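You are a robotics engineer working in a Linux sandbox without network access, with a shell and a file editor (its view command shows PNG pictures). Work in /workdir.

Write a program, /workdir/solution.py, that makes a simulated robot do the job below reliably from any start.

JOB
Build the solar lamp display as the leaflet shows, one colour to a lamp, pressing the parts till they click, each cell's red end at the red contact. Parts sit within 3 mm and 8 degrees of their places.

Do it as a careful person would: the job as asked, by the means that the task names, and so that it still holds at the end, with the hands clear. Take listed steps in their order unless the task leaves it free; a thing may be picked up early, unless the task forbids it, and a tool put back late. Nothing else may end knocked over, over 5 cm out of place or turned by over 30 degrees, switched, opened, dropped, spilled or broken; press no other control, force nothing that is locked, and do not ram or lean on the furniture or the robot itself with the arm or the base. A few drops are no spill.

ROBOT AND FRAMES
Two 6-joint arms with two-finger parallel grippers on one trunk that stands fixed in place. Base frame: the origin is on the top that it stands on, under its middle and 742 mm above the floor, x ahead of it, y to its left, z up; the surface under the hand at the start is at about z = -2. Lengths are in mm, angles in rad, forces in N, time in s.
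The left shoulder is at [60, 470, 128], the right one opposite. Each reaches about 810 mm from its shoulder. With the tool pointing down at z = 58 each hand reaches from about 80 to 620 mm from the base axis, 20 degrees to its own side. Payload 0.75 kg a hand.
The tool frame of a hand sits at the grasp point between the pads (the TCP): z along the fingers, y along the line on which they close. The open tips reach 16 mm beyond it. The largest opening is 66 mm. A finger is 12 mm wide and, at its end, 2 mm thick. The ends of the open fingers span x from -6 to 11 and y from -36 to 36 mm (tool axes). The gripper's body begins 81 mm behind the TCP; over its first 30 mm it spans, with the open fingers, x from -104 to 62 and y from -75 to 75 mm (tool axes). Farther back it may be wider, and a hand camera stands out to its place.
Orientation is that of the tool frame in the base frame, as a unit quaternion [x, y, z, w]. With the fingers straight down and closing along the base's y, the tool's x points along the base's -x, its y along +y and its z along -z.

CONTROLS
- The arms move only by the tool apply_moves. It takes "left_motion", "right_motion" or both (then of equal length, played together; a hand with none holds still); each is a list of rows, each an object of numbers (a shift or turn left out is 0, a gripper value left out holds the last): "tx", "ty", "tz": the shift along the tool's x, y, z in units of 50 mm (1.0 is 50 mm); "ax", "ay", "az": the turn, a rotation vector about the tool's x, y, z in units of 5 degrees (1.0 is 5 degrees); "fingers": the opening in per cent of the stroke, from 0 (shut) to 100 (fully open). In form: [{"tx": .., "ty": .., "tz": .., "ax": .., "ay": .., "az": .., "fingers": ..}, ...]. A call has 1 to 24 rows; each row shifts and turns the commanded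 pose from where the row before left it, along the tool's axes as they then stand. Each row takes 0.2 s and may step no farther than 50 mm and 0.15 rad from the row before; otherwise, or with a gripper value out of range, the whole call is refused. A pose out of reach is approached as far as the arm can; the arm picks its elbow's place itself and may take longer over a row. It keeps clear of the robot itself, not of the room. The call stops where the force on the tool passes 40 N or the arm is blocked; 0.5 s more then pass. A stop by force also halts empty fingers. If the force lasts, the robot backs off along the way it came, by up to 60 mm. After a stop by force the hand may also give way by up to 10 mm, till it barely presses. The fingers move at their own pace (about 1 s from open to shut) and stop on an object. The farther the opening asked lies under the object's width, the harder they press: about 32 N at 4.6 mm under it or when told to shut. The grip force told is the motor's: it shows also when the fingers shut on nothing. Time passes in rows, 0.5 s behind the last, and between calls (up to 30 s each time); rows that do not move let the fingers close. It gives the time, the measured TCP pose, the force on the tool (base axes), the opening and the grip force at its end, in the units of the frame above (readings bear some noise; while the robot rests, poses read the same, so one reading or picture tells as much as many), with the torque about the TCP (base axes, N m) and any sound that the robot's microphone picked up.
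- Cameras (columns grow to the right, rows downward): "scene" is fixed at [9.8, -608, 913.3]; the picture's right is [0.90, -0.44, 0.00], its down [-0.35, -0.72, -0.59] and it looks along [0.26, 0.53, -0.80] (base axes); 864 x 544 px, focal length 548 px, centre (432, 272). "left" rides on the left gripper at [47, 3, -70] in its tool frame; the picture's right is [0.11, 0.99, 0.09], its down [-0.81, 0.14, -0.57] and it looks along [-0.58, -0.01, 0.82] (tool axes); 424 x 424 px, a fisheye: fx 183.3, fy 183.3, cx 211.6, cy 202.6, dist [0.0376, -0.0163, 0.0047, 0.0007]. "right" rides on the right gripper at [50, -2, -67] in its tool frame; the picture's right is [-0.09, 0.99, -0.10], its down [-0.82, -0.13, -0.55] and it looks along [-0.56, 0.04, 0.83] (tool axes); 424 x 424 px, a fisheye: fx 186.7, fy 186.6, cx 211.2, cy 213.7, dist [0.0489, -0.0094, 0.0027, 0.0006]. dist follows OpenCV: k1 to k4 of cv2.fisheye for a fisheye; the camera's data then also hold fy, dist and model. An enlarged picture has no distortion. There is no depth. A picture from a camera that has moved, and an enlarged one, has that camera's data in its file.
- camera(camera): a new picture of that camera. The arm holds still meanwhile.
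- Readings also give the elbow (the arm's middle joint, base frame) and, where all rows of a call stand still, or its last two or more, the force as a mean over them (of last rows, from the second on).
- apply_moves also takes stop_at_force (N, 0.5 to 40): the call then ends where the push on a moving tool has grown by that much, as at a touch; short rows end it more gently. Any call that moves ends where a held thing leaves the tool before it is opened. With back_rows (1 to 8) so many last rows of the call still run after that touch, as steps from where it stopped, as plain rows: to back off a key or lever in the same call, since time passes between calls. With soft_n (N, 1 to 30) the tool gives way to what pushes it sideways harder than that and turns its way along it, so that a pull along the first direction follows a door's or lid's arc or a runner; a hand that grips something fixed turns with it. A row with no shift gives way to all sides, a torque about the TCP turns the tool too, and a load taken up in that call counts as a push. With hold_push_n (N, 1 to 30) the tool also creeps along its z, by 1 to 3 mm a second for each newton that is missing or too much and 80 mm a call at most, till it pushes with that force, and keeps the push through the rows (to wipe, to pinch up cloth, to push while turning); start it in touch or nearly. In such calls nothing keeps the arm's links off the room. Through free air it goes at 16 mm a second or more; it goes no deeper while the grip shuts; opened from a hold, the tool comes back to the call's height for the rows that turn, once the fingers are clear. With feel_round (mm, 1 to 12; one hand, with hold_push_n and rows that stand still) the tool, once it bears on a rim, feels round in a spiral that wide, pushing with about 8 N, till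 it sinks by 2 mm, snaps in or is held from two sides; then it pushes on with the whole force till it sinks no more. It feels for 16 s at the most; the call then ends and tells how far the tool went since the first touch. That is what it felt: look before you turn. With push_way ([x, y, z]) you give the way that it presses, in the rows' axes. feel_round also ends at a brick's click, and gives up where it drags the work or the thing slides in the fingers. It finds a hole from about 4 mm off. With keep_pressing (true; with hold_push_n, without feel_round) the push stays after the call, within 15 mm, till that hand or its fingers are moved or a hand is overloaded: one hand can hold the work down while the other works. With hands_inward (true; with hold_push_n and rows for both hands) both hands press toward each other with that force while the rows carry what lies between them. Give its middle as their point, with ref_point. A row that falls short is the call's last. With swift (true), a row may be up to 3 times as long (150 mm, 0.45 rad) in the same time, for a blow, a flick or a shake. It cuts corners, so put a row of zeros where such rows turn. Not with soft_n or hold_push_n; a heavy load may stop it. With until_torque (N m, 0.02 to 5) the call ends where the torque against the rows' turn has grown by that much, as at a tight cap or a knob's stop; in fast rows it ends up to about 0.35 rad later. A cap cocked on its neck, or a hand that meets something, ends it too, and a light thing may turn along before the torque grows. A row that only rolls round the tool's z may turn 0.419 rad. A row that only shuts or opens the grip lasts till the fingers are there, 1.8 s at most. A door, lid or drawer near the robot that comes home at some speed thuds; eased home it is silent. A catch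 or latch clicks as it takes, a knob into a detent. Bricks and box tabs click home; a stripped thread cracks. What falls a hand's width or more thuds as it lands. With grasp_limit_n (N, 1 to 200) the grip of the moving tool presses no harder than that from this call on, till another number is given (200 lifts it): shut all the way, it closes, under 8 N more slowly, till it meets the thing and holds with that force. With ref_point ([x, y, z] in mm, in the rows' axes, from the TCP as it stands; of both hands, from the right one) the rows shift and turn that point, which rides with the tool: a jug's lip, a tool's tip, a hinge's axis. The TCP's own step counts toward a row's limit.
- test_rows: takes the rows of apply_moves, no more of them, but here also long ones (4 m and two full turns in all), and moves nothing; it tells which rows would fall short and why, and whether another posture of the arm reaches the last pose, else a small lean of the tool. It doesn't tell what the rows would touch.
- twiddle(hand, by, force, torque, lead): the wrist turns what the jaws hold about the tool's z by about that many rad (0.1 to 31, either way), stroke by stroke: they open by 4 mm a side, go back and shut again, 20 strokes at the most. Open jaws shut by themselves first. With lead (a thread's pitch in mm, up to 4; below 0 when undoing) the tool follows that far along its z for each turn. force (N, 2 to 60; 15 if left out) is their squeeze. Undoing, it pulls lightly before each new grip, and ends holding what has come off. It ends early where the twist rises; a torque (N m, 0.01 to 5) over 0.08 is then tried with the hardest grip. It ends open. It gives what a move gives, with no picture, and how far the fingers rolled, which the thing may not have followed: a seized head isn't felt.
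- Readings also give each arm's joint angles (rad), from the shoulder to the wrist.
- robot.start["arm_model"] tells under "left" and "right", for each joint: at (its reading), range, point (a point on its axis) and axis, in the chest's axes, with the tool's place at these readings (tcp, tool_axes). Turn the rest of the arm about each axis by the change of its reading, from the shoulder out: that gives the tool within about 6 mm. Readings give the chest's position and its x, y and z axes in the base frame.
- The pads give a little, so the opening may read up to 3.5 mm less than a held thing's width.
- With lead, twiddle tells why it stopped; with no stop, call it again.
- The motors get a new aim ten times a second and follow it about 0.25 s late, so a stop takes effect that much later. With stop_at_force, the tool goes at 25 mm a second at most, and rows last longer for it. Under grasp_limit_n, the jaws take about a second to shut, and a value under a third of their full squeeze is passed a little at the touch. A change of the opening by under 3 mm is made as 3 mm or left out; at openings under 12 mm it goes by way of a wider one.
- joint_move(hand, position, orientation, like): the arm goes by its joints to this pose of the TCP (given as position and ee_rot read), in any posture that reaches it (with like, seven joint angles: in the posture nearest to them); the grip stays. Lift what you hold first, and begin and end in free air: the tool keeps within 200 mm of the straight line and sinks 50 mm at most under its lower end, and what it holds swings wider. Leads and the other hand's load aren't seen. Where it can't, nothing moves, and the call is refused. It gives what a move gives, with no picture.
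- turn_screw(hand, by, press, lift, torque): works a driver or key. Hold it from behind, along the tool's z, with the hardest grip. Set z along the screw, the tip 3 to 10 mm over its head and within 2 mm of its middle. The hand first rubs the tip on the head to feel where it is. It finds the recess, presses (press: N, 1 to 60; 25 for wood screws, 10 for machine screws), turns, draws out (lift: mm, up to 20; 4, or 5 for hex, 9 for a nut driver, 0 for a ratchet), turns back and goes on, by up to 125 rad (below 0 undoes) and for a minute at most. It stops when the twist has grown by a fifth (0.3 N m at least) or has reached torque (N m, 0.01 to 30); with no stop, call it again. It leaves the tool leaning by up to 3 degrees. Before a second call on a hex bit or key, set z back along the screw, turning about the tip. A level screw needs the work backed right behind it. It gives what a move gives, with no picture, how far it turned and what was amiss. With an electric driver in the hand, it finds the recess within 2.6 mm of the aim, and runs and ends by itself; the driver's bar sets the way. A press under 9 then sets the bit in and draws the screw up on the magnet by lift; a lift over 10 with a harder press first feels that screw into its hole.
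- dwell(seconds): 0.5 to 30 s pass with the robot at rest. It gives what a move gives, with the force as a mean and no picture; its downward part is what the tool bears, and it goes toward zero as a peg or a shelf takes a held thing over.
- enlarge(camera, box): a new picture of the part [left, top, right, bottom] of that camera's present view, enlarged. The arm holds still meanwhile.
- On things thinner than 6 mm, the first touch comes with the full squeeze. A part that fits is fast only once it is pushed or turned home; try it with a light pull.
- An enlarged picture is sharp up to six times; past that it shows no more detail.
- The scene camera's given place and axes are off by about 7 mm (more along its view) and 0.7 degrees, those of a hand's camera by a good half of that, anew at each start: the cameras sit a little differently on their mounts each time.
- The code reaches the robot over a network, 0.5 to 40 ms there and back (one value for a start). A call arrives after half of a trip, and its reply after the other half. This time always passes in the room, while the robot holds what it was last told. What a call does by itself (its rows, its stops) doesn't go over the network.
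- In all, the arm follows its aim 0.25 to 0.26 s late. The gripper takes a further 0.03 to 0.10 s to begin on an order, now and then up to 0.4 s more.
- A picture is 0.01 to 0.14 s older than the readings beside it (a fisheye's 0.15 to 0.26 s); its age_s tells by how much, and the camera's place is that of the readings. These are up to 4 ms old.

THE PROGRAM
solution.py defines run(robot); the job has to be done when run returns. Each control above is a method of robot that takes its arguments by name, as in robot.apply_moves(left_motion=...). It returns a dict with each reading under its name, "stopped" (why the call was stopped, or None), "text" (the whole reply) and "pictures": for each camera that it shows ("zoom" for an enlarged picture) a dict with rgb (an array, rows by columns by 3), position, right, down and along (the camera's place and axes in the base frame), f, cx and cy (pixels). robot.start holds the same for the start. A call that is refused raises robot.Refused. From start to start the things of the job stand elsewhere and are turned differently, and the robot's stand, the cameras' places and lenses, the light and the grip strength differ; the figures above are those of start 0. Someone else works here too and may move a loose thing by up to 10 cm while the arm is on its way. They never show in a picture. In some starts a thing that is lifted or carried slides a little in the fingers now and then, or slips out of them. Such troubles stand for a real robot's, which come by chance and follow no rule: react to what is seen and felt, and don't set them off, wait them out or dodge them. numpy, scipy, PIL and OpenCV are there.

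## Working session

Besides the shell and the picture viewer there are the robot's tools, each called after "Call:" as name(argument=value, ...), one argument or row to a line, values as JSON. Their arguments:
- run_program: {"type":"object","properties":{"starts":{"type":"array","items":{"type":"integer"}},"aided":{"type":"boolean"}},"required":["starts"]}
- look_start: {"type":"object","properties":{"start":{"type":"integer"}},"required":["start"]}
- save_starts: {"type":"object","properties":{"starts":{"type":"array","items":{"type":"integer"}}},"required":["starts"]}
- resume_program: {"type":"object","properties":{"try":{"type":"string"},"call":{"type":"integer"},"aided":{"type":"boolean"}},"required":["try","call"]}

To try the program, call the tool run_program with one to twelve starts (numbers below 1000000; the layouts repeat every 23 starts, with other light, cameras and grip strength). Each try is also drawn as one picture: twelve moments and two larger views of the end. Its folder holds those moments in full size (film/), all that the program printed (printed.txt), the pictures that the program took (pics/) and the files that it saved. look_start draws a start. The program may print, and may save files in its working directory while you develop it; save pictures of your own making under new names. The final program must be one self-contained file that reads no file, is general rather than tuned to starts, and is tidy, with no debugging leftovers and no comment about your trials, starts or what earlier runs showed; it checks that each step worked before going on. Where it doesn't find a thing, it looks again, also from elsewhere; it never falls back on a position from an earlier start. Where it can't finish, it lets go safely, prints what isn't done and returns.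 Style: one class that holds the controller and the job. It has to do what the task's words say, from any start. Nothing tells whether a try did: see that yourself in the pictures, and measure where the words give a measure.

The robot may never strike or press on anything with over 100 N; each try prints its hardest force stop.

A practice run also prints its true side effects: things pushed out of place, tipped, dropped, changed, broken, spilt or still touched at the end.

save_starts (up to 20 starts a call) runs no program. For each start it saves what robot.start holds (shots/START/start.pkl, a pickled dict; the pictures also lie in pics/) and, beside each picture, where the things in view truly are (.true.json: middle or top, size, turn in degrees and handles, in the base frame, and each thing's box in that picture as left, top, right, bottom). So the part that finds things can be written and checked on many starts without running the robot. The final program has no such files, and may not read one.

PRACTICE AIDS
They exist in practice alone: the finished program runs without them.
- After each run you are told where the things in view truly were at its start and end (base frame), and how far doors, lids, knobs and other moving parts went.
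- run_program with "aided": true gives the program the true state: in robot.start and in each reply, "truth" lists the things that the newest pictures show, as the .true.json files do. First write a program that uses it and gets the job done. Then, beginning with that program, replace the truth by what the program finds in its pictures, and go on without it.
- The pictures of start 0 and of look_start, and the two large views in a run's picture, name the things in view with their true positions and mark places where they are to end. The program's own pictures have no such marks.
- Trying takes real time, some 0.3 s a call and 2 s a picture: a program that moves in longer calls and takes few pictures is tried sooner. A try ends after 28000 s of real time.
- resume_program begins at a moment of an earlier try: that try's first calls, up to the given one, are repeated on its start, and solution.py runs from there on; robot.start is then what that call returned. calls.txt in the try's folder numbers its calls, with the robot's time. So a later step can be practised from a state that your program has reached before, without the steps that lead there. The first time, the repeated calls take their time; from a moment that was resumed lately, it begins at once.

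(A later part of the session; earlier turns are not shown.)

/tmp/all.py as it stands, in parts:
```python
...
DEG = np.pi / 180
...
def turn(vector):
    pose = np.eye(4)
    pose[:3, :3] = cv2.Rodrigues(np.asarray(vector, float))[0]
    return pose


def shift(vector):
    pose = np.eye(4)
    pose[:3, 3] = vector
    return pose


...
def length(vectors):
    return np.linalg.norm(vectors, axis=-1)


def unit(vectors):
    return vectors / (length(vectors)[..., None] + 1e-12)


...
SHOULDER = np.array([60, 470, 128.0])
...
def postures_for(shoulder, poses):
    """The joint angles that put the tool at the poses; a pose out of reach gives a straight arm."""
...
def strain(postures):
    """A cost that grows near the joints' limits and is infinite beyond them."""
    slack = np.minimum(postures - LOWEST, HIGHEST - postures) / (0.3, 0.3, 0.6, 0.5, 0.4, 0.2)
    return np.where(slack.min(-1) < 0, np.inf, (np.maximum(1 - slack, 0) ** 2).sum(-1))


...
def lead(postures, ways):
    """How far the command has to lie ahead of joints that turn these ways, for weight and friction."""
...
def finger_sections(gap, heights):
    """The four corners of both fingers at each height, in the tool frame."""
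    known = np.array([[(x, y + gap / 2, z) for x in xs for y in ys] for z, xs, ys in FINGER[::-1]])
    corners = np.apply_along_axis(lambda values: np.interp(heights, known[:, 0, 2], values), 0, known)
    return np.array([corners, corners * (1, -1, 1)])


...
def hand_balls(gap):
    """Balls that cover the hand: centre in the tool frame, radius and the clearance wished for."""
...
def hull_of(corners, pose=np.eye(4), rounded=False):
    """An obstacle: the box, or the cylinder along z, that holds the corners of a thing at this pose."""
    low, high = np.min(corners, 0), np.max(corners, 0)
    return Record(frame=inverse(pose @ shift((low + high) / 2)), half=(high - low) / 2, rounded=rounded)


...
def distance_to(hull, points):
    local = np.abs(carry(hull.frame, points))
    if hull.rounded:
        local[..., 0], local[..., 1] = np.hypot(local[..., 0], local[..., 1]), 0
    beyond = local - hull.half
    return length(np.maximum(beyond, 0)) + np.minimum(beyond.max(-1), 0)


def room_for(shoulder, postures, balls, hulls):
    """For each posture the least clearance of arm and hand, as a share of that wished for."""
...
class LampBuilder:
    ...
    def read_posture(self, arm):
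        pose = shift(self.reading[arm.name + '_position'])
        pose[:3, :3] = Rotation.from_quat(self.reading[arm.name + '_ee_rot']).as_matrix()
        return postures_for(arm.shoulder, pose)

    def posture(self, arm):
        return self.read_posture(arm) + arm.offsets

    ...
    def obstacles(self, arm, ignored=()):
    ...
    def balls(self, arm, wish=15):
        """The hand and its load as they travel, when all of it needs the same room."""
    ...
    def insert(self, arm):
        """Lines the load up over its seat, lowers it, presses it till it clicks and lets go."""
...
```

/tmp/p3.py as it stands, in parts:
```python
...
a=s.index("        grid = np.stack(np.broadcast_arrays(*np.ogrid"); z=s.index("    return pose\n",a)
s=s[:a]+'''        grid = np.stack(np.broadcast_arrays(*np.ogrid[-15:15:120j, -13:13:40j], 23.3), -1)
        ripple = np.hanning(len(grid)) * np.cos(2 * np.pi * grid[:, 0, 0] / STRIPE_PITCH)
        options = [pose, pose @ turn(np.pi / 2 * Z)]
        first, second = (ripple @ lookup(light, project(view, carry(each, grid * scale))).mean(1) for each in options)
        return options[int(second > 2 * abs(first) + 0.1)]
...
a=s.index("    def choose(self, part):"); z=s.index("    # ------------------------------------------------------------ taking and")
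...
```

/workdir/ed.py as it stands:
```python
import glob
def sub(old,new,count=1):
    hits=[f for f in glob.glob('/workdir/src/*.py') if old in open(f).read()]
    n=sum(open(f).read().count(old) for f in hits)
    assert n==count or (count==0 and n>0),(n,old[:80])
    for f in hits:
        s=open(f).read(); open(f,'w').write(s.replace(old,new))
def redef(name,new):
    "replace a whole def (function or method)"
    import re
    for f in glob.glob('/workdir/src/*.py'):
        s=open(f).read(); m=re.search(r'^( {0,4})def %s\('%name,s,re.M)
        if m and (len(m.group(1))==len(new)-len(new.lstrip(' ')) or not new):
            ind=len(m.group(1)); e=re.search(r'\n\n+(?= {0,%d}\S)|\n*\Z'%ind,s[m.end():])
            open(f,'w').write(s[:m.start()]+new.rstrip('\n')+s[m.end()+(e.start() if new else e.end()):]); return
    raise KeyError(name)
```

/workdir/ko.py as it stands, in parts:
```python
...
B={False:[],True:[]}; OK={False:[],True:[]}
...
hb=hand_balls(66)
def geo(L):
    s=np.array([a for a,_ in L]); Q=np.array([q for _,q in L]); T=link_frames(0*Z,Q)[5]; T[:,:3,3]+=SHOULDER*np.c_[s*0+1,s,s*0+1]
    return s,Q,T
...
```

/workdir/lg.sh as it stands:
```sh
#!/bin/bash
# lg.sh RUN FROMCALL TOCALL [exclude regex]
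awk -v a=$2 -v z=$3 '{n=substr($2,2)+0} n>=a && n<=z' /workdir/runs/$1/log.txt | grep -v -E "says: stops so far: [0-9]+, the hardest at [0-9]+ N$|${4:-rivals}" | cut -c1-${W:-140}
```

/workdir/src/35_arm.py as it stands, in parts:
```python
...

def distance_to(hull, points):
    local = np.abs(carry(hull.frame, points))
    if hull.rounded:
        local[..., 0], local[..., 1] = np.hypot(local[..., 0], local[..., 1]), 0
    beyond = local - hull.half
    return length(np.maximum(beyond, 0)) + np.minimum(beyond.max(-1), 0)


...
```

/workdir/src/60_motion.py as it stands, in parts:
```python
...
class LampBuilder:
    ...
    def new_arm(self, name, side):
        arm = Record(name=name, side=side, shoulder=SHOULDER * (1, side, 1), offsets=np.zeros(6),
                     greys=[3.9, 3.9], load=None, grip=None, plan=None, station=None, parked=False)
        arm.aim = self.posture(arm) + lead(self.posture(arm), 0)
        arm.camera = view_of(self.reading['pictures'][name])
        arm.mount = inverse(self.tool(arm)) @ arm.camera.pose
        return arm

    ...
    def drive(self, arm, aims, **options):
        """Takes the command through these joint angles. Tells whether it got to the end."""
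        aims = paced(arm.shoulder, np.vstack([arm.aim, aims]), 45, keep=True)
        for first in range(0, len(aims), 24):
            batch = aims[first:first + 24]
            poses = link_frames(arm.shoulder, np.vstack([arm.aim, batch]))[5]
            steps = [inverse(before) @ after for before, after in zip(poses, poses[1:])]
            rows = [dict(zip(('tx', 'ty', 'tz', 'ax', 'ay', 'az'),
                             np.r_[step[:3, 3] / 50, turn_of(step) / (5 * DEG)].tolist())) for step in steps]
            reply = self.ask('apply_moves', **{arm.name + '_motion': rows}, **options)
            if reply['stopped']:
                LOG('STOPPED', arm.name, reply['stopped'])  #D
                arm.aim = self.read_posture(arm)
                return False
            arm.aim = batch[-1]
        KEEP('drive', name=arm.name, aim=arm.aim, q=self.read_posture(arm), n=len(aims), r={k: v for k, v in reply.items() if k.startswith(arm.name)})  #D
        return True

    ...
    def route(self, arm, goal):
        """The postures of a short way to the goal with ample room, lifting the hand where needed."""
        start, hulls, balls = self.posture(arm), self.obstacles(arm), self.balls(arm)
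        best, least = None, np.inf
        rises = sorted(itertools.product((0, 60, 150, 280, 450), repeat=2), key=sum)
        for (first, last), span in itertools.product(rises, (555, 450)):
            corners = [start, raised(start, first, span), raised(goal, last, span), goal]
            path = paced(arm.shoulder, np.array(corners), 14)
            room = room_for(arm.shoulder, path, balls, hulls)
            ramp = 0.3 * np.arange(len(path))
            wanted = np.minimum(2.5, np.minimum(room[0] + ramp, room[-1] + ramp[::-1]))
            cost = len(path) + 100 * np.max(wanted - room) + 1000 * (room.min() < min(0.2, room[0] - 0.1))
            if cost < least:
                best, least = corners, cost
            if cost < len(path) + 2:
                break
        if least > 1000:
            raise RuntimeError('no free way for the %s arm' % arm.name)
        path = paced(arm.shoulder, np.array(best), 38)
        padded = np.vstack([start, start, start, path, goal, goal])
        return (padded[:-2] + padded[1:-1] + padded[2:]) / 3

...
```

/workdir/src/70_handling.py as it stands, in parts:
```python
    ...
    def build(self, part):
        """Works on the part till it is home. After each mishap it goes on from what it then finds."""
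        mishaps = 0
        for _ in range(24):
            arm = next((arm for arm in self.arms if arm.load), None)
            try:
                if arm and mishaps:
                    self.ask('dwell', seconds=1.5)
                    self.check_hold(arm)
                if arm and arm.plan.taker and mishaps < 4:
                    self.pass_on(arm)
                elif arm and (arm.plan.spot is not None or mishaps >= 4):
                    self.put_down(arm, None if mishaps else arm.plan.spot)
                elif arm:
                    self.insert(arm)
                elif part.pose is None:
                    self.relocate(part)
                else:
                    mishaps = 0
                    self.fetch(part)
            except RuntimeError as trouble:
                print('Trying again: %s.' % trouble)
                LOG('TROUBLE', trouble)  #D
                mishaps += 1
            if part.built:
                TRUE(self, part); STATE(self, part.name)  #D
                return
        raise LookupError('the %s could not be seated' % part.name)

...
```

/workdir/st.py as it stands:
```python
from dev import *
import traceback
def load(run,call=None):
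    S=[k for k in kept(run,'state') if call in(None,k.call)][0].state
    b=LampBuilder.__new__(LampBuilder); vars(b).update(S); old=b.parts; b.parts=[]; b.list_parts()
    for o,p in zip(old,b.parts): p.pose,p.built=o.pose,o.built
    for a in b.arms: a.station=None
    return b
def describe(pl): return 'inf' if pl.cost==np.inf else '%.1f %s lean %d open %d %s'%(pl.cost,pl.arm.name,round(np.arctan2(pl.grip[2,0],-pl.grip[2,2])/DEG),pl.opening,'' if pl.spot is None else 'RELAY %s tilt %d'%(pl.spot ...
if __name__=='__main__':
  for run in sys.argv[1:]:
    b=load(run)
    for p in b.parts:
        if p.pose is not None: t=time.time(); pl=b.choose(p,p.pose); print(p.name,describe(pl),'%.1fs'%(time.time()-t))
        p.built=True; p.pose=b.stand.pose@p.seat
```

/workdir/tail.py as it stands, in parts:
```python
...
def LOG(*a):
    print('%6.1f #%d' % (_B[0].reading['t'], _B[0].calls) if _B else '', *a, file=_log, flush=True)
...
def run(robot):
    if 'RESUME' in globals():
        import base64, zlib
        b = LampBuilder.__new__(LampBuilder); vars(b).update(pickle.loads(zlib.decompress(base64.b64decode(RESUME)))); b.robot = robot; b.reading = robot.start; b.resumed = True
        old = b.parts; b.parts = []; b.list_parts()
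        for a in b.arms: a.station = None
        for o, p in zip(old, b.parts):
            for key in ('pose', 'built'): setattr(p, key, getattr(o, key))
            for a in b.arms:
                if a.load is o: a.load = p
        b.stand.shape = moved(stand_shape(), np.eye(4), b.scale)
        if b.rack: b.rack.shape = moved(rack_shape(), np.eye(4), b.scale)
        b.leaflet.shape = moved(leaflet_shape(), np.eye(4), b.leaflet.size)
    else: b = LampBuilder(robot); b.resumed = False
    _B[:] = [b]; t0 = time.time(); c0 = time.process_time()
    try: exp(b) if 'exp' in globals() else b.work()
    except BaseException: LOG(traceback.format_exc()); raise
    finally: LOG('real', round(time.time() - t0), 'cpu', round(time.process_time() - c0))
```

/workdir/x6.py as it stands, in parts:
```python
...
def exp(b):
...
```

View /workdir/v/a.png

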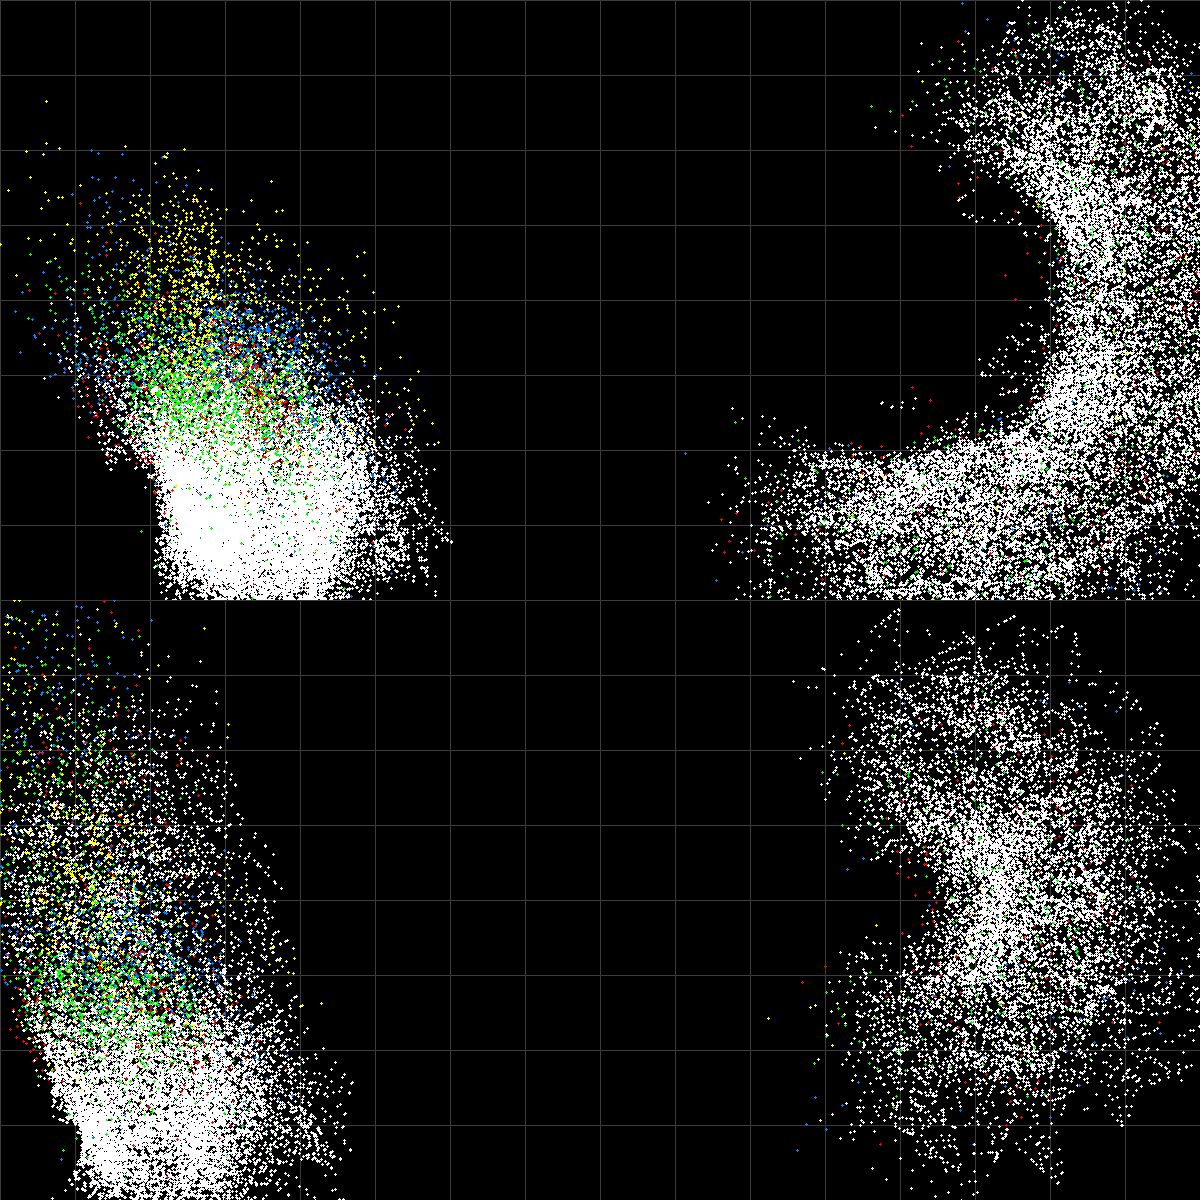

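```bash
cd /workdir && export OPENBLAS_NUM_THREADS=1 && cat > /tmp/k1.py <<'E'
import sys; sys.path.insert(0,'/workdir')
from ko import *
s,Q,T=geo(B[False]); o=np.c_[s*0+60,s*470,s*0]
def pts(P): return P@T[:,:3,:3].swapaxes(1,2)+(T[:,:3,3]-o)[:,None]
P=pts(hb[:,:3])
def res(v,full=False):
    H=hull_of([(-250,-v[1],-50),(v[0],v[1],v[2])]); d=distance_to(H,P)-hb[:,3]-v[3]
    return (d.min(1),d.argmin(1)) if full else d.min(1)
r=least_squares(res,[100,100,80,5],loss='soft_l1',f_scale=3); print(r.x,np.percentile(r.fun,[1,5,25,50,75,95,99]))
d,i=res(r.x,True); print(np.bincount(i))
# sphere models
for n in (1,2,3):
  def res2(v):
    H=hull_of([(-250,-v[1],-50),(v[0],v[1],v[2])]); S=v[3:].reshape(-1,4); return (distance_to(H,pts(S[:,:3]))-S[:,3]).min(1)
  v0=np.r_[100,100,80,np.array([(0,0,-20-50*k,45) for k in range(n)]).ravel()]
  r=least_squares(res2,v0,loss='soft_l1',f_scale=3); print(n,r.x,np.percentile(r.fun,[1,5,25,50,75,95,99]))
tcp=pts(np.zeros((1,3)))[:,0]
im=np.zeros((700,700,3),np.uint8); im[50::75]=60; im[:,50::75]=60
for k in range(len(s)):
    if tcp[k,2]<70: cv2.circle(im,(int(350+tcp[k,0]*1.5),int(350-tcp[k,1]*s[k]*1.5)),2,(255,255,255) if T[k,2,2]<-0.95 else (0,128,255) if T[k,2,2]<-0.8 else (255,0,0),-1)
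cv2.imwrite('v/a.png',im)
E
python /tmp/k1.py
```

```text
[ 242.26  240.05  208.38 -126.66] [-21.07 -11.72  -2.05  -0.18   2.54  11.39  41.03]
[ 2  8  3  5  3  2  1  0  2  3  2  1  5  6  5  7 10 15  8 13 11 12 10  9  3  5  2  6  3  4  3  7  1  2  0  1  4  1  1  2  4 11  3  6  3 13  8 15  3 17  6 11  7  5  3  9
 22  2  5  5 18 24  5  1  1 12  2  1]
1 [ 22.19  14.17  28.58  -5.9   -0.08 -64.44 168.37] [-39.33 -27.14  -8.3    0.38   6.29  18.27  31.62]
2 [ 16.99  10.36  37.88  -2.92 -13.32 -33.09 146.78  -7.05   6.9  -89.68 173.62] [-32.61 -21.62  -7.87   0.09   6.43  16.71  26.88]
3 [  19.92   14.39   42.87    1.72   31.38   -2.59  112.79    0.77  -40.43  -39.76  126.51   -8.24   14.62 -112.8   168.04] [-23.14 -13.14  -4.97  -0.1    5.39  16.22  25.82]
```

View /workdir/v/a.png

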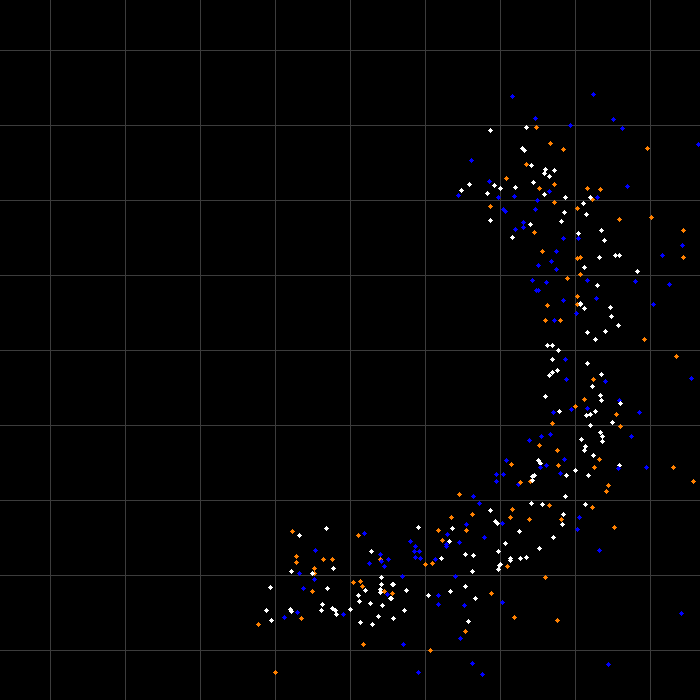

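```bash
cd /workdir && export OPENBLAS_NUM_THREADS=1 && cat > /tmp/k2.py <<'E'
import sys; sys.path.insert(0,'/workdir')
from ko import *
s,Q,T=geo(B[False]); o=np.c_[s*0+60,s*470,s*0]
def pts(P): return P@T[:,:3,:3].swapaxes(1,2)+(T[:,:3,3]-o)[:,None]
F=finger_sections(66,np.linspace(16.2,-60,20)).reshape(-1,3)
hb2=np.vstack([np.c_[F,np.zeros((len(F),2))],hb[56:]]); nf=len(F)
P=pts(hb2[:,:3]); grp=np.r_[np.zeros(nf,int),[1]*5,[2]*2,[3]*3,[4]*3]
def res(v,full=False):
    H=hull_of([(-250,-v[1],-50),(v[0],v[1],v[2])]); d=distance_to(H,P)-hb2[:,3]-np.r_[0,v[3:7]][grp]
    return (d.min(1),d.argmin(1)) if full else d.min(1)
r=least_squares(res,[110,110,85,0,0,0,0],loss='cauchy',f_scale=2); print(r.x,np.percentile(r.fun,[1,5,25,50,75,95,99]))
d,i=res(r.x,True)
for g in range(5):
    if (grp[i]==g).any(): print(g,(grp[i]==g).sum(),np.percentile(d[grp[i]==g],[0,5,25,50,75,95,100]))
for k in np.argsort(-np.abs(d))[:40]: print(round(d[k]),hb2[i[k],:3],P[k,i[k]]*(1,s[k],1),Q[k])
E
python /tmp/k2.py
```

```text
[ 104.59   97.95   85.86   -0.05 -176.7     5.32  -44.26] [-22.14 -14.3   -7.64  -0.49   5.01  17.59  45.47]
0 352 [-22.15 -13.22  -7.51  -0.49   5.35  20.51  63.59]
1 38 [-27.26 -22.76  -9.14  -0.71   4.22   8.74  11.64]
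3 20 [-31.07 -22.48  -8.49  -0.68   1.08  17.72  47.06]
64 [ 36.  61. -60.] [ 65.85  81.66 149.44] [-0.79 -0.99  2.91  1.17  1.59 -2.06]
49 [-10.13 -44.75  -7.86] [  54.47 -124.69  126.99] [-0.44 -1.01  2.7  -0.63  1.51 -1.97]
47 [ -92.    0. -123.] [ 31.94 -25.01 165.24] [ 0.15 -1.11  2.79 -0.07  0.79 -2.82]
46 [-1.4 33.9 16.2] [ 77.9   15.58 132.21] [ 1.49 -1.06  2.61 -0.48  1.69 -0.81]
46 [ 32.1  -38.25 -51.98] [117.97  78.17 129.46] [-1.2  -0.39  2.61  0.57  1.77 -2.21]
44 [ 8.8 33.  16.2] [112.   -34.75 129.28] [-1.21 -1.06  2.71  0.62  1.63 -1.55]
42 [ 36. -61. -60.] [ 69.28 -45.29 128.14] [ 1.58 -0.53  2.76 -0.93  1.65  2.65]
42 [ 8.8 33.9 16.2] [ 69.9   67.63 128.11] [-0.56 -0.63  2.62  0.62  1.76 -2.63]
39 [ 36. -61. -60.] [  76.51 -102.76  124.61] [ 0.04 -1.21  2.96  1.01  1.55 -1.59]
37 [  8.8 -33.9  16.2] [ 54.76 -67.44 122.81] [ 0.39 -0.78  2.63 -0.55  1.7   2.44]
34 [ 36.  37. -60.] [  28.   -131.27   91.87] [-2.05  0.1   2.62  0.76  1.2  -1.22]
33 [ 36. -61. -60.] [   8.73 -131.15   64.93] [ 1.85 -0.37  2.75 -0.    0.59  0.35]
32 [-1.4 33.9 16.2] [ 52.05 -72.95 118.16] [ 0.35 -0.6   2.63 -0.57  1.73 -0.27]
-31 [ -92.    0. -123.] [ 84.86 -99.2   77.35] [-0.14  0.33  2.72 -1.65  1.16 -1.83]
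-27 [  0.  56. -93.] [104.27  95.68  85.35] [-0.08 -0.17  2.85 -1.45  0.77 -0.49]
25 [ 36. -61. -60.] [ 67.46 -51.86 111.1 ] [ 1.66 -0.33  2.77 -0.95  1.59  2.65]
-25 [  0.  56. -93.] [106.36  90.68  47.47] [ 1.18  0.34  2.61 -1.08  1.27  0.  ]
25 [ 36. -61. -60.] [  51.38 -120.35   96.49] [ 1.85 -0.23  2.68 -0.44  0.92  0.75]
24 [ 36.  37. -60.] [128.72  75.41  73.94] [-0.08 -0.48  2.85 -1.02  1.01  1.48]
-22 [  0.  56. -93.] [ 90.06 101.33  89.01] [-1.51 -0.21  2.86  1.43  0.87 -2.85]
-22 [-27.55 -61.   -55.99] [-109.71  -74.19   63.71] [ 2.52 -0.33  2.69 -0.42  1.2  -2.21]
-22 [ -92.    0. -123.] [  83.5  -108.25   31.62] [ 1.35  0.26  2.68 -1.61  1.08 -1.26]
22 [-23.21  60.36 -43.96] [ 79.14  59.27 107.51] [ 0.4  -0.43  2.77 -0.91  1.64 -0.08]
21 [  8.8 -33.9  16.2] [  79.62 -119.19   87.91] [ 2.1   0.14  2.56 -0.65  1.5   1.39]
21 [ 8.8 33.9 16.2] [ 27.09 -93.28 107.12] [ 0.28 -1.27  2.72  0.36  1.42 -1.17]
20 [ 36.  61. -60.] [124.48  96.51  65.97] [ 0.3  -0.39  2.76 -0.08  0.52  0.04]
19 [ 36. -61. -60.] [  52.23 -107.36  102.07] [ 0.63 -0.63  2.76  0.67  1.57 -1.52]
-17 [  8.8 -33.   16.2] [ 75.83 -80.86  21.1 ] [-0.85  0.18  2.38  0.13  1.34  0.51]
-17 [-8.67 42.94 -3.85] [ 87.85 -80.14  39.01] [-0.67  0.03  2.45  0.15  1.27 -2.8 ]
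-17 [ -92.    0. -123.] [120.18 -96.07  59.99] [-0.45  0.13  2.57  0.64  1.19  1.36]
-17 [-17.4   37.43 -27.92] [85.82 81.25 64.51] [-1.1  -0.19  2.6   0.46  1.39  2.29]
-17 [  0. -56. -93.] [114.9   82.61  38.13] [-1.19  0.3   2.69  1.28  1.22 -0.27]
-17 [-18.86 -55.6  -31.93] [85.96 81.34 57.03] [-1.28  0.15  2.51  0.68  1.46  0.34]
-16 [11.17 39.32  4.17] [ 86.9  -81.74  24.77] [-0.59 -0.24  2.62 -0.32  1.12  0.2 ]
16 [ -92.    0. -123.] [ 40.64 -63.91 134.36] [-1.13 -0.43  2.73 -0.37  0.76 -2.54]
-16 [ 9.59 33.4  12.19] [86.02 81.93 46.8 ] [-0.41 -0.09  2.47 -0.22  1.57  1.68]
16 [ 36.  37. -60.] [119.75  86.05  91.02] [-0.14 -0.38  2.84  1.12  0.84 -1.52]
16 [ 36.  61. -60.] [  32.93 -113.46   30.53] [ 2.11  0.    2.84 -1.14  1.26  1.22]
-16 [-21.76  58.78 -39.95] [ 84.12 -82.44  68.8 ] [-0.96 -0.35  2.66  0.    0.83 -1.58]
-15 [ 27.66  60.36 -43.96] [ 82.34 -82.57  65.93] [-0.8  -0.29  2.64 -0.01  0.8  -1.1 ]
```

```bash
cd /workdir && export OPENBLAS_NUM_THREADS=1 && cat > /tmp/k2.py <<'E'
import sys; sys.path.insert(0,'/workdir')
from ko import *
s,Q,T=geo(B[False]); o=np.c_[s*0+60,s*470,s*0]
def pts(P): return P@T[:,:3,:3].swapaxes(1,2)+(T[:,:3,3]-o)[:,None]
F=finger_sections(66,np.linspace(16.2,-60,20)).reshape(-1,3)
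hb2=np.vstack([np.c_[F,np.zeros((len(F),2))],hb[56:]]); nf=len(F)
P=pts(hb2[:,:3]); grp=np.r_[np.zeros(nf,int),[1]*5,[2]*2,[3]*3,[4]*3]
def res(v,full=False):
    H=[hull_of([(-v[0],-v[0],-50),(v[0],v[0],v[1])],rounded=True),hull_of([(-250,-v[2],-50),(v[4],v[2],v[3])]),hull_of([(-v[5],-v[5],-50),(v[5],v[5],v[6])],rounded=True)]
    D=np.array([distance_to(h,P) for h in H]); d=D.min(0)-hb2[:,3]-np.r_[0,v[7:11]][grp]
    return (d.min(1),d.argmin(1),D.argmin(0)) if full else np.r_[d.min(1),v[7:]*0.1]
r=least_squares(res,[118,110,90,80,0,70,160,0,0,0,0],loss='cauchy',f_scale=3); print(r.x,np.percentile(r.fun,[1,5,25,50,75,95,99]))
d,i,w=res(r.x,True)
for g in range(5):
    if (grp[i]==g).any(): print(g,(grp[i]==g).sum(),np.percentile(d[grp[i]==g],[0,5,25,50,75,95,100]))
for k in np.argsort(-np.abs(d))[:25]: print(round(d[k]),w[k,i[k]],hb2[i[k],:3],P[k,i[k]]*(1,s[k],1),Q[k])
im=np.zeros((600,1200,3),np.uint8); im[::100]=60; im[:,::100]=60
for k in range(len(s)):
    p=P[k,i[k]]; g=grp[i[k]]; rr=np.hypot(*p[:2])-hb2[i[k],3]; q=unit(p[:2])*rr
    c=[(255,255,255) if hb2[i[k],2]>0 else (128,128,128),(0,255,0),(0,0,255),(255,128,0),(0,255,255)][g]
    if p[2]<110: cv2.circle(im,(int(300+q[0]*2),int(300-q[1]*s[k]*2)),2,c,-1)
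    if p[0]>0: cv2.circle(im,(int(700+rr*2),int(500-p[2]*2)),2,c,-1)
cv2.imwrite('v/a.png',im)
E
python /tmp/k2.py
```

```text
[115.69  82.79  72.37  79.44  -8.78  52.85 152.45  -3.57  -6.43  -4.65   4.37] [-11.83  -9.42  -3.4   -0.27   2.35   5.91  14.07]
0 333 [-14.91  -9.43  -3.22  -0.29   2.21   4.67   7.16]
1 30 [-17.91  -8.53  -3.59  -0.08   2.3    6.49   8.42]
2 19 [-6.8  -6.58 -3.33 -0.42  2.61  6.55 14.24]
3 26 [-14.57 -10.58  -5.27   0.48   9.53  15.36  17.35]
4 2 [-0.28  1.14  6.8  13.87 20.94 26.59 28.01]
28 2 [   0.    0. -125.] [ 85.4   11.47 212.16] [-0.79 -0.99  2.91  1.17  1.59 -2.06]
-18 0 [  0. -56. -93.] [  29.35 -117.61   45.47] [-2.11  0.2   2.87  1.52  1.1  -0.25]
17 2 [ -92.    0. -123.] [ 36.91   7.25 192.15] [-0.44 -1.01  2.7  -0.63  1.51 -1.97]
15 0 [ -92.    0. -123.] [  23.98 -113.15  120.63] [-1.17 -0.01  2.58  0.58  1.21  2.01]
15 0 [ -92.    0. -123.] [ 87.65  89.18 118.92] [ 0.19 -0.22  2.74  1.03  0.58  2.63]
-15 2 [-24.66  61.   -47.97] [ 27.62 -24.59 137.54] [ 0.03 -1.13  2.74 -0.22  1.29 -1.78]
-15 2 [ -92.    0. -123.] [-40.19 -45.39 148.82] [ 2.09 -0.56  2.75 -0.23  0.83 -2.71]
14 2 [ 53.   0. -79.] [ 41.98  36.02 176.13] [-1.21 -1.06  2.71  0.62  1.63 -1.55]
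13 0 [ -92.    0. -123.] [ 95.42  87.86 115.18] [ 0.27 -0.36  2.75  0.24  0.35 -2.76]
-13 0 [ 8.8 33.9 16.2] [  -7.44 -102.84   21.69] [-1.17  0.11  2.48 -0.38  1.39  0.24]
12 0 [ -92.    0. -123.] [114.62  33.17 117.29] [ 0.23 -0.13  2.6  -0.82  1.56 -1.48]
-12 0 [  8.8 -33.9  16.2] [  21.68 -101.55   32.51] [ 1.56  0.04  2.44 -0.1   1.28  1.33]
-12 0 [ 8.8 33.9 16.2] [  25.59 -100.8    63.49] [ 1.08 -0.17  2.46  0.02  1.37 -0.72]
-11 0 [ 30.15  61.   -47.97] [ 35.39 -98.06  71.15] [ 1.45 -0.52  2.76 -0.12  0.71 -1.19]
11 0 [ -92.    0. -123.] [117.14 -31.49 116.04] [-0.22 -0.28  2.72  0.83  0.49  2.72]
-11 0 [ 36. -61. -60.] [-42.88 -95.37  38.94] [-2.32 -0.11  2.74  0.8   0.96 -0.5 ]
-11 0 [ 36.  61. -60.] [  19.   -102.89   40.99] [ 0.86  0.33  2.57  0.82  1.31 -2.46]
-11 2 [ -92.    0. -123.] [ 62.87 -13.36 150.27] [-0.61 -0.46  2.74 -0.    0.86 -2.87]
-11 0 [ 30.15  61.   -47.97] [ 44.62 -94.97  63.14] [-1.18 -0.05  2.58 -0.36  1.15  0.02]
-10 0 [ 36. -61. -60.] [ 37.76 -98.27  65.79] [ 1.49 -0.38  2.76 -0.63  0.76  1.95]
-10 0 [ 30.15 -61.   -47.97] [   7.77 -105.01   72.15] [-1.3  -0.47  2.74  0.05  0.76  0.69]
-10 0 [ 34.05  61.   -55.99] [  26.01 -102.41   72.35] [-1.66 -0.37  2.73 -0.    0.78 -0.53]
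-10 0 [12.74 35.01 -3.85] [  17.41 -104.25   71.6 ] [-1.91 -0.65  2.71  0.13  1.14 -0.45]
10 0 [ -92.    0. -123.] [ -58.93 -123.05  107.61] [ 1.74 -0.26  2.67  0.1   0.34 -2.85]
-10 0 [ 32.1   61.   -51.98] [  28.36 -101.85   70.19] [ 1.49 -0.33  2.69  0.    0.78 -1.38]
```

View /workdir/v/a.png

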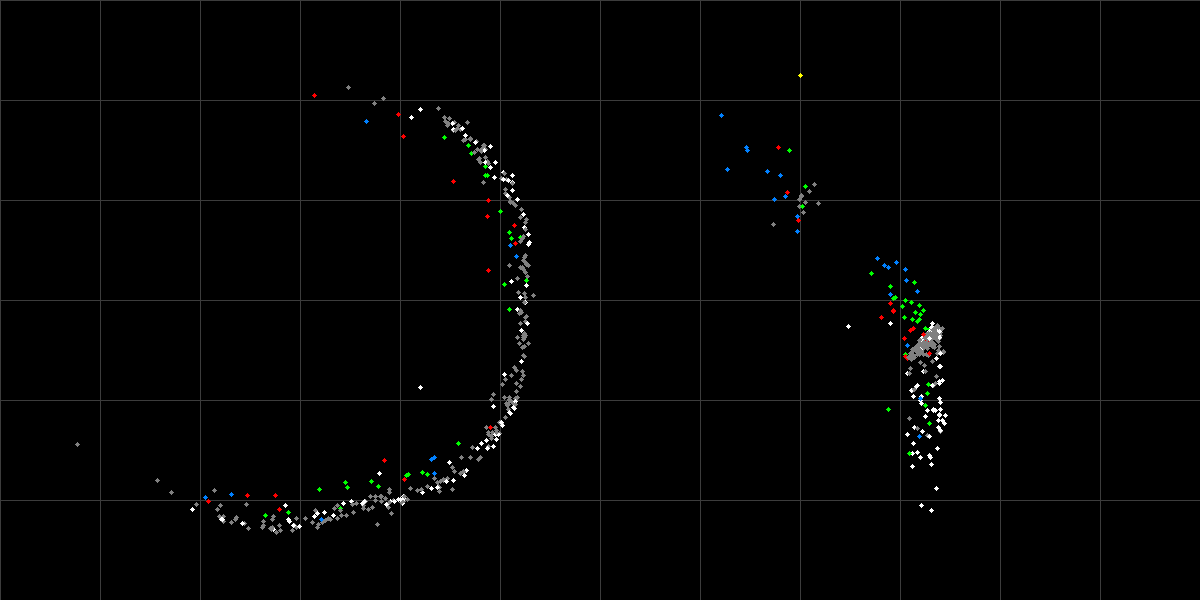

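```bash
cd /workdir && export OPENBLAS_NUM_THREADS=1 && cat > /tmp/k3.py <<'E'
import sys; sys.path.insert(0,'/workdir')
from ko import *
grp=np.r_[np.zeros(56,int),[1]*5,[2]*2,[3]*3,[4]*3]
def cyl(r,h,pose,z0=-50): return hull_of([(-r,-r,z0),(r,r,h)],pose,True)
for pole in (False,True):
    s,Q,T=geo(B[pole]); o=np.c_[s*0+60,s*470,s*0]*(not pole)
    P=hb[:,:3]@T[:,:3,:3].swapaxes(1,2)+(T[:,:3,3]-o)[:,None]
    def res(v,full=False):
        if pole: H=[cyl(v[0],v[1],shift([v[2],v[3],0])),cyl(v[4],900,shift([v[5],v[6],0])@turn(v[7]*DEG*Y))]
        else: H=[cyl(v[0],v[1],shift([v[2],k*v[3],0])) for k in(1,-1)]+[cyl(v[4],v[1],shift([v[5],0,0])),cyl(v[6],v[7],np.eye(4))]
        D=np.array([distance_to(h,P) for h in H]); d=D.min(0)-hb[:,3]
        return (d.min(1),d.argmin(1),D.argmin(0)) if full else d.min(1)
    r=least_squares(res,[55,60,0,0,40,10,0,-16] if pole else [65,85,50,35,112,-35,55,160],loss='cauchy',f_scale=3); print(r.x,np.percentile(r.fun,[1,5,25,50,75,95,99]))
    d,i,w=res(r.x,True)
    for g in range(5):
        if (grp[i]==g).any(): print(g,(grp[i]==g).sum(),np.percentile(d[grp[i]==g],[0,5,25,50,75,95,100]))
    for k in np.argsort(-d)[:8]: print(round(d[k]),w[k,i[k]],hb[i[k],:3],P[k,i[k]],Q[k])
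E
python /tmp/k3.py
```

```text
[ 73.43  85.46  38.47  25.43 110.87 -14.15  47.3  160.24] [-12.98  -8.57  -2.61   0.08   1.55   4.65   7.07]
0 314 [-12.47  -4.3   -1.33   0.45   1.77   4.29  11.72]
1 40 [-12.47  -8.42  -5.59  -3.28   0.4    4.16   6.85]
2 26 [-16.06 -11.98  -7.16  -5.86  -3.58   1.93  25.33]
3 30 [-22.01 -13.5   -7.3   -1.64   1.64   6.2    9.19]
25 3 [  40.    0. -105.] [ 91.14  12.48 167.82] [-0.79 -0.99  2.91  1.17  1.59 -2.06]
12 3 [ 28.51  60.76 -45.  ] [ 58.99   1.88 148.44] [-0.56 -0.63  2.62  0.62  1.76 -2.63]
9 2 [ -92.    0. -123.] [  23.98 -113.15  120.63] [-1.17 -0.01  2.58  0.58  1.21  2.01]
7 0 [ -92.    0. -123.] [ 87.65  89.18 118.92] [ 0.19 -0.22  2.74  1.03  0.58  2.63]
7 2 [-23.58 -60.76 -45.  ] [ -3.82 107.48  92.56] [ 1.3  -0.47  2.67  0.11  0.92  2.16]
7 3 [  0.  56. -93.] [ 68.02  14.12 185.83] [ 0.35 -0.6   2.63 -0.57  1.73 -0.27]
7 2 [-17.43  53.83 -28.  ] [ -34.83 -115.69   75.27] [-1.68 -0.43  2.64 -0.    0.93 -2.29]
7 2 [-23.58  60.76 -45.  ] [-26.48 109.39  92.04] [ 1.8  -0.4   2.62  0.    0.92 -1.92]
[ 52.87  57.29   2.42   0.55  19.08  34.89  -0.15 -19.29] [-14.92  -8.64  -2.44  -0.02   1.75   5.33  11.38]
0 135 [-23.11  -4.32  -1.17   0.25   1.8    5.02  11.77]
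1 38 [-11.98  -7.67  -2.31   0.48   3.52   7.11  11.41]
2 26 [-8.77 -8.7  -4.91 -3.09 -0.27  6.67 22.79]
3 41 [-13.54  -5.58  -2.12   0.38   1.73   3.88   4.44]
4 16 [-15.14 -15.01 -12.64  -7.48  -4.13   2.86   8.37]
23 0 [ 53.   0. -79.] [ 74.9  -51.4   70.94] [-1.62  0.96  0.84  0.76  1.78 -1.56]
12 1 [ 8.84 33.02 16.  ] [24.42 20.35 99.68] [1.39 0.52 1.32 0.47 1.49 0.79]
11 0 [  0.  56. -93.] [87.32 28.75 68.97] [-1.6   0.87  1.19  0.85  1.86 -2.74]
11 1 [  0. -56. -93.] [ 20.11 -27.12 195.67] [ 1.58  0.16  1.84  0.01  0.93 -2.29]
10 1 [-17.43  53.83 -28.  ] [ 17.86   7.49 133.81] [ 1.5   0.52  1.26  0.11  1.45 -0.47]
9 1 [10.22 37.15  9.  ] [ 15.79 -18.11 119.23] [1.31 0.57 1.36 0.72 1.79 1.01]
8 1 [   0.    0. -200.] [-20.01 -42.97 298.55] [-1.73  0.62  1.09  1.15  1.73 -1.41]
8 1 [-23.58 -60.76 -45.  ] [  3.58 -18.97 147.05] [ 1.49  0.21  1.81  0.39  1.12 -2.07]
```

```bash
cd /workdir
python - <<'E'
from ed import *
sub('''def distance_to(hull, points):''','''def barred_hulls():
    """The room round the robot's fixed parts that its controller keeps the commanded hand out of."""
    pillars = [(55, 60, np.eye(4)), (22, 900, shift(35 * X) @ turn(-19 * DEG * Y))]
    for foot in SHOULDER * ((1, 1, 0), (1, -1, 0)):
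        pillars += [(radius, height, shift(foot + (x, y, 0))) for x, y, radius, height
                    in ((38, 25, 74, 86), (38, -25, 74, 86), (-14, 0, 111, 86), (0, 0, 52, 165))]
    return [hull_of([(-radius, -radius, -50), (radius, radius, height)], pose, True) for radius, height, pose in pillars]


def distance_to(hull, points):''')
redef('rate','''    def room(self, arm, postures, balls, hulls):
        """The arm's clearance of these obstacles, or its command's clearance of the robot, whichever is less."""
        commands = postures - arm.offsets + lead(postures, 0)
        return np.minimum(room_for(arm.shoulder, postures, balls, hulls),
                          2 * room_for(arm.shoulder, commands, balls[:len(hand_balls(0))], barred_hulls()))

    def rate(self, arm, poses, balls, ignored=()):
        """The postures for these tool poses, and a cost that is infinite where the arm can't go."""
        postures = postures_for(arm.shoulder, poses)
        costs = strain(postures)
        possible = np.isfinite(costs)
        if possible.any():
            room = self.room(arm, postures[possible], balls, self.obstacles(arm, ignored))
            costs[possible] += np.where(room > 0.2, 4 * np.maximum(1 - room, 0) ** 2, np.inf)
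        for failure in arm.failures:
            costs += np.exp(-6 * length(postures - failure) ** 2)
        return postures, costs
''')
sub("room = room_for(arm.shoulder, path, balls, hulls)","room = self.room(arm, path, balls, hulls)")
sub("station=None, parked=False)","station=None, parked=False, failures=[])")
sub('''            if reply['stopped']:
                LOG('STOPPED', arm.name, reply['stopped'])  #D
                arm.aim = self.read_posture(arm)
''','''            if reply['stopped'] or 'out of reach' in reply['text']:
                LOG('STOPPED', arm.name, reply['stopped'])  #D
                arm.aim = self.read_posture(arm) + lead(self.posture(arm), 0) * (not reply['stopped'])
''')
sub('''                mishaps += 1
''','''                mishaps += 1
                for each in self.arms:
                    each.failures += [] if each.parked else [self.posture(each)]
''')
sub('''        mishaps = 0
        for _ in range(24):''','''        mishaps = 0
        for arm in self.arms:
            arm.failures = []
        for _ in range(24):''')
E
sed -i 's/for a in b.arms: a.station = None/for a in b.arms: a.station = None; a.failures = []/' tail.py; sed -i 's/a.station=None/a.station=None; a.failures=[]/' st.py
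grep -h "says:" runs/02[0-2]*/log.txt | sed 's/^.*says://; s/[-0-9.]\+/N/g' | cut -c1-150 | sort | uniq -c | sort -rn | head; ./lg.sh 022_start1 330 400 | cut -c1-170 | head -50
```

```text
    726  stops so far: N, the hardest at N N
    216  right hand out of reach, approached as far as the arm can: row N (row N: the arm would meet the robot's body; short by N mm and N rad)
    201  left hand out of reach, approached as far as the arm can: row N (row N: the arm would meet the robot's body; short by N mm and N rad)
      9  left hand out of reach, approached as far as the arm can: row N (row N: joint N at its end (N is at the shoulder); short by N mm and N rad)
      1  the right tool went since the first touch: [N, N, N]
      1  stops so far: N, the hardest at N N | stopped in row N (right hand): the force on the tool passed its limit at N N (the readings are from after the s
      1  stopped in row N (left hand): the held thing left the tool; the commanded pose is now the measured one
 491.1 #330   press 6 False [2.8, -5.5, 2.7] [-0.2  1.3 -5.8]
 492.5 #331   press 0 False [-0.5, 0.6, 2.8] [0.3 0.7 1.1]
 493.4 #332   press 6 False [-2.0, 3.7, 8.7] [0.3 0.8 1. ]
 494.4 #333   press 12 True [-1.6, 3.7, 13.2] [-0.1  0.9 -0. ]
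 499.0 #338   after 0.7 0.6 [-0.  -0.5 -0.3] [ 0.6 -0.5 -0.1]
 499.0 #338   TRUE white tube [0.1 0.2 0.3] -140 0
 499.0 #338 STATE white tube
 499.0 #338 black tube cost 2.7 right lean -45 open 36 
 517.8 #345   see 0.66 0.26 [405.8 169.6  51.4] [-0.8  0.1 -0.2] [ 0.3 -0.1 -0. ]
 531.1 #355   see 0.65 0.22 [406.1 169.8  51.4] [ 0.3  0.1 -0. ] [-0.1 -0.  -0. ]
 532.6 #356 TROUBLE the black tube is not where it was
 546.7 #362 black tube cost 3.1 right lean -55 open 36 
 562.6 #368   see 0.64 0.21 [406.1 170.4  51. ] [-0.7  0.2 -1.6] [ 0.3 -0.1  0. ]
 563.7 #369 TROUBLE the black tube is not where it was
 577.6 #375 black tube cost 3.1 right lean -45 open 36 
 593.8 #381   see 0.61 0.18 [405.9 170.3  51.4] [-0.5  0.1 -1.3] [ 0.2 -0.1  0. ]
 594.9 #382 TROUBLE the black tube is not where it was
 609.0 #388 black tube cost 3.3 left lean -55 open 36 
 619.1 #393   see 0.71 0.59 [407.2 170.2  52.2] [ 0.4 -0.7 -0.5] [-0.7  0.4 -0. ]
 623.0 #397   see 0.72 0.57 [407. 170.  52.] [-0.2 -0.1 -0.2] [ 0.1  0.  -0. ]
 625.0 #398   down [ 0.5  0.9 -0.5]
 626.0 #399   gap 19.0 20.3 32.8 [-0.2  0.9 -1.9]
```

```bash
cd /workdir && awk '/surveyed/{print; exit} {print}' runs/022_start2/log.txt | cut -c1-170 | tail -70
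```

```text
  12.1 #5 mount right 0.9 [-0.7 -3.5 -1.8] [0.4 0.2 0.1]
  14.6 #10 stand 0.65 [330.9 -57.3  25.9] -82.4 [0.7 0. ]
  66.8 #34 adjust 8 [345.7 -61.7  -3.5] -83.6 384.7 7 [-0.  0.  0.  0. -0.  0.] [-0.   0.5 -0.7 -1.5 -0.   0.8]
  80.3 #39 mount left 0.83 [ 1.2 -2.  -4.9] [ 0.  -0.1 -0.1]
  82.8 #44 stand 0.65 [340.7 -54.1  -7.5] -78.3 [0.8 0. ]
 127.6 #67 adjust 16 [338.4 -57.2  -4.4] -82.8 384.1 22 [-0.1  0.  -0.1 -0.   0.2  4.9] [ 1.   0.6 -0.6 -1.5 -0.   1. ]
 133.7 #70 leaflet 0.68 [584.9  33.9  -5. ] [-0.  -0.1  4.6]
 133.7 #71 plan [ 60.  200.5 176.5] [ 61. 201.  85.] [ 59.  175.   45.5]
 138.9 #75 rack [0.5 0.5 0.1 0.1 0.1 0.1 0.3 0.3 0.1 0.1 0.1 0.1] [339.4 278.9  10.6] [339.4 282.1  -3.3] [-0.1 -0.   9.1]
 144.0 #83   rivals [('black spike', 0.66), ('black tube', 0.1), ('black lens', 0.03)] [443.1 409.7   5.6]
 144.0 #83   rivals [('orange cell', 0.35)] [253.4 312.4  10.2]
 149.1 #86   rivals [('orange cell', 0.67)] [253.4 312.4  10.2]
 154.2 #89   rivals [('orange cell', 1.08)] [253.4 312.4  10.2]
 154.2 #89   rivals [('orange tube', 0.19), ('orange lens', 0.11), ('orange spike', 0.1)] [204.  337.1  29.2]
 154.2 #89   rivals [('white cell', 0.04)] [201.6 352.    3.7]
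 163.5 #102   rivals [('white tube', 0.86), ('white spike', 0.22), ('white lens', 0.07)] [499.6 159.4  11.4]
 163.5 #102   rivals [('white spike', 0.61), ('white tube', 0.22), ('white lens', 0.09)] [446.3  55.3   8.1]
 163.5 #102   rivals [('black tube', 0.53), ('black spike', 0.26), ('black lens', 0.03)] [410.9 249.6  59.6]
 163.5 #102   rivals [('price sign', 0.32)] [378.7 184.7  52.4]
 171.1 #105   rivals [('price sign', 0.7)] [378.7 184.7  52.4]
 175.2 #108   rivals [('price sign', 1.13)] [378.7 184.7  52.4]
 175.2 #108   rivals [('black head', 0.05), ('black lid', 0.05), ('black spike', 0.04)] [522.1  -1.5  10.6]
 175.2 #108   rivals [('black lens', 0.04), ('black spike', 0.03), ('black tube', 0.02)] [413.7  71.5  27. ]
 183.3 #118   rivals [('orange tube', 0.7), ('orange spike', 0.19), ('orange lens', 0.04)] [258.6 244.5  17.6]
 183.3 #118   rivals [('orange spike', 0.77), ('orange tube', 0.18), ('orange lens', 0.04)] [192.9 303.1   6.1]
 183.3 #118   rivals [('white cell', 0.56)] [189.2 356.5   2.5]
 183.3 #118   rivals [('black tube', 0.13), ('black spike', 0.08), ('black lens', 0.03)] [316.9 151.6   6.8]
 183.3 #118   rivals [('black cell', 0.59)] [ 94.9 145.5   1.6]
 190.2 #123   rivals [('orange lid', 0.77), ('orange head', 0.08), ('orange tube', 0.05)] [ 232.8 -196.2    8.5]
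 190.2 #123   rivals [('black tube', 0.06), ('black spike', 0.05), ('black lens', 0.01)] [311.3 144.8   6.2]
 204.7 #130   rivals [('white lens', 0.46), ('white lid', 0.25), ('white tube', 0.13)] [ 543.4 -186.1   25.6]
 204.7 #130   rivals [('black lid', 0.65), ('black head', 0.08), ('black lens', 0.06)] [511.9  -4.9   9.6]
 221.7 #140   rivals [('white lid', 0.93), ('white lens', 0.25), ('black lens', 0.24)] [ 482.1 -408.5    9.7]
 221.7 #140   rivals [('white head', 0.57), ('orange lens', 0.45), ('black lens', 0.41)] [ 346.5 -340.7   11.4]
 229.8 #143   rivals [('white head', 1.14), ('white lens', 0.48), ('orange lens', 0.48)] [ 346.5 -340.7   11.4]
 229.8 #143   rivals [('orange lens', 0.48), ('black lens', 0.46), ('white lens', 0.35)] [ 462.5 -279.    28.1]
 235.6 #146   rivals [('orange lens', 1.0), ('black lens', 0.52), ('white lens', 0.4)] [ 462.5 -279.    28.1]
 235.6 #146   rivals [('black head', 0.59), ('black lid', 0.23), ('black lens', 0.12)] [ 675.9 -420.7   11.2]
 245.6 #151   rivals [('orange head', 0.28), ('orange lid', 0.24), ('orange tube', 0.1)] [ 224.1 -505.2   13.6]
 253.9 #154   rivals [('orange head', 0.59), ('orange lid', 0.43), ('orange tube', 0.24)] [ 224.1 -505.2   13.6]
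 260.7 #157   rivals [('orange head', 0.82), ('orange lid', 0.62), ('orange tube', 0.38)] [ 224.1 -505.2   13.6]
 266.0 #163   rivals [('orange head', 0.32), ('orange lid', 0.27), ('orange lens', 0.18)] [ 224.3 -503.5   12.7]
 271.1 #166   rivals [('orange head', 0.61), ('orange lid', 0.47), ('orange tube', 0.33)] [ 224.3 -503.5   12.7]
 276.5 #169   rivals [('orange head', 0.94), ('orange lid', 0.75), ('orange tube', 0.42)] [ 224.3 -503.5   12.7]
 276.5 #169   rivals [('black lens', 0.43), ('white lens', 0.37), ('white lid', 0.33)] [ 420.  -526.    28.8]
 285.0 #172   rivals [('black lens', 0.95), ('white lens', 0.63), ('white lid', 0.36)] [ 420.  -526.    28.8]
 290.7 #176   rivals [('orange head', 0.37), ('orange lid', 0.23), ('orange tube', 0.12)] [ 224.6 -504.2   13.9]
 296.8 #179   rivals [('orange head', 0.69), ('orange lid', 0.47), ('orange tube', 0.24)] [ 224.6 -504.2   13.9]
 303.5 #182   rivals [('orange head', 0.93), ('orange lid', 0.74), ('orange tube', 0.41)] [ 224.6 -504.2   13.9]
 315.4 #189   rivals [('orange head', 0.23), ('orange lid', 0.21), ('orange spike', 0.13)] [ 224.4 -504.4   13.4]
 457.0 #258   rivals [('orange head', 0.3), ('orange lid', 0.2), ('orange tube', 0.13)] [ 223.9 -504.8   13.3]
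 467.6 #262   rivals [('orange head', 0.55), ('orange lid', 0.37), ('orange tube', 0.28)] [ 223.9 -504.8   13.3]
 473.7 #265   rivals [('orange head', 0.89), ('orange lid', 0.67), ('orange tube', 0.42)] [ 223.9 -504.8   13.3]
 487.8 #270 STATE surveyed
```

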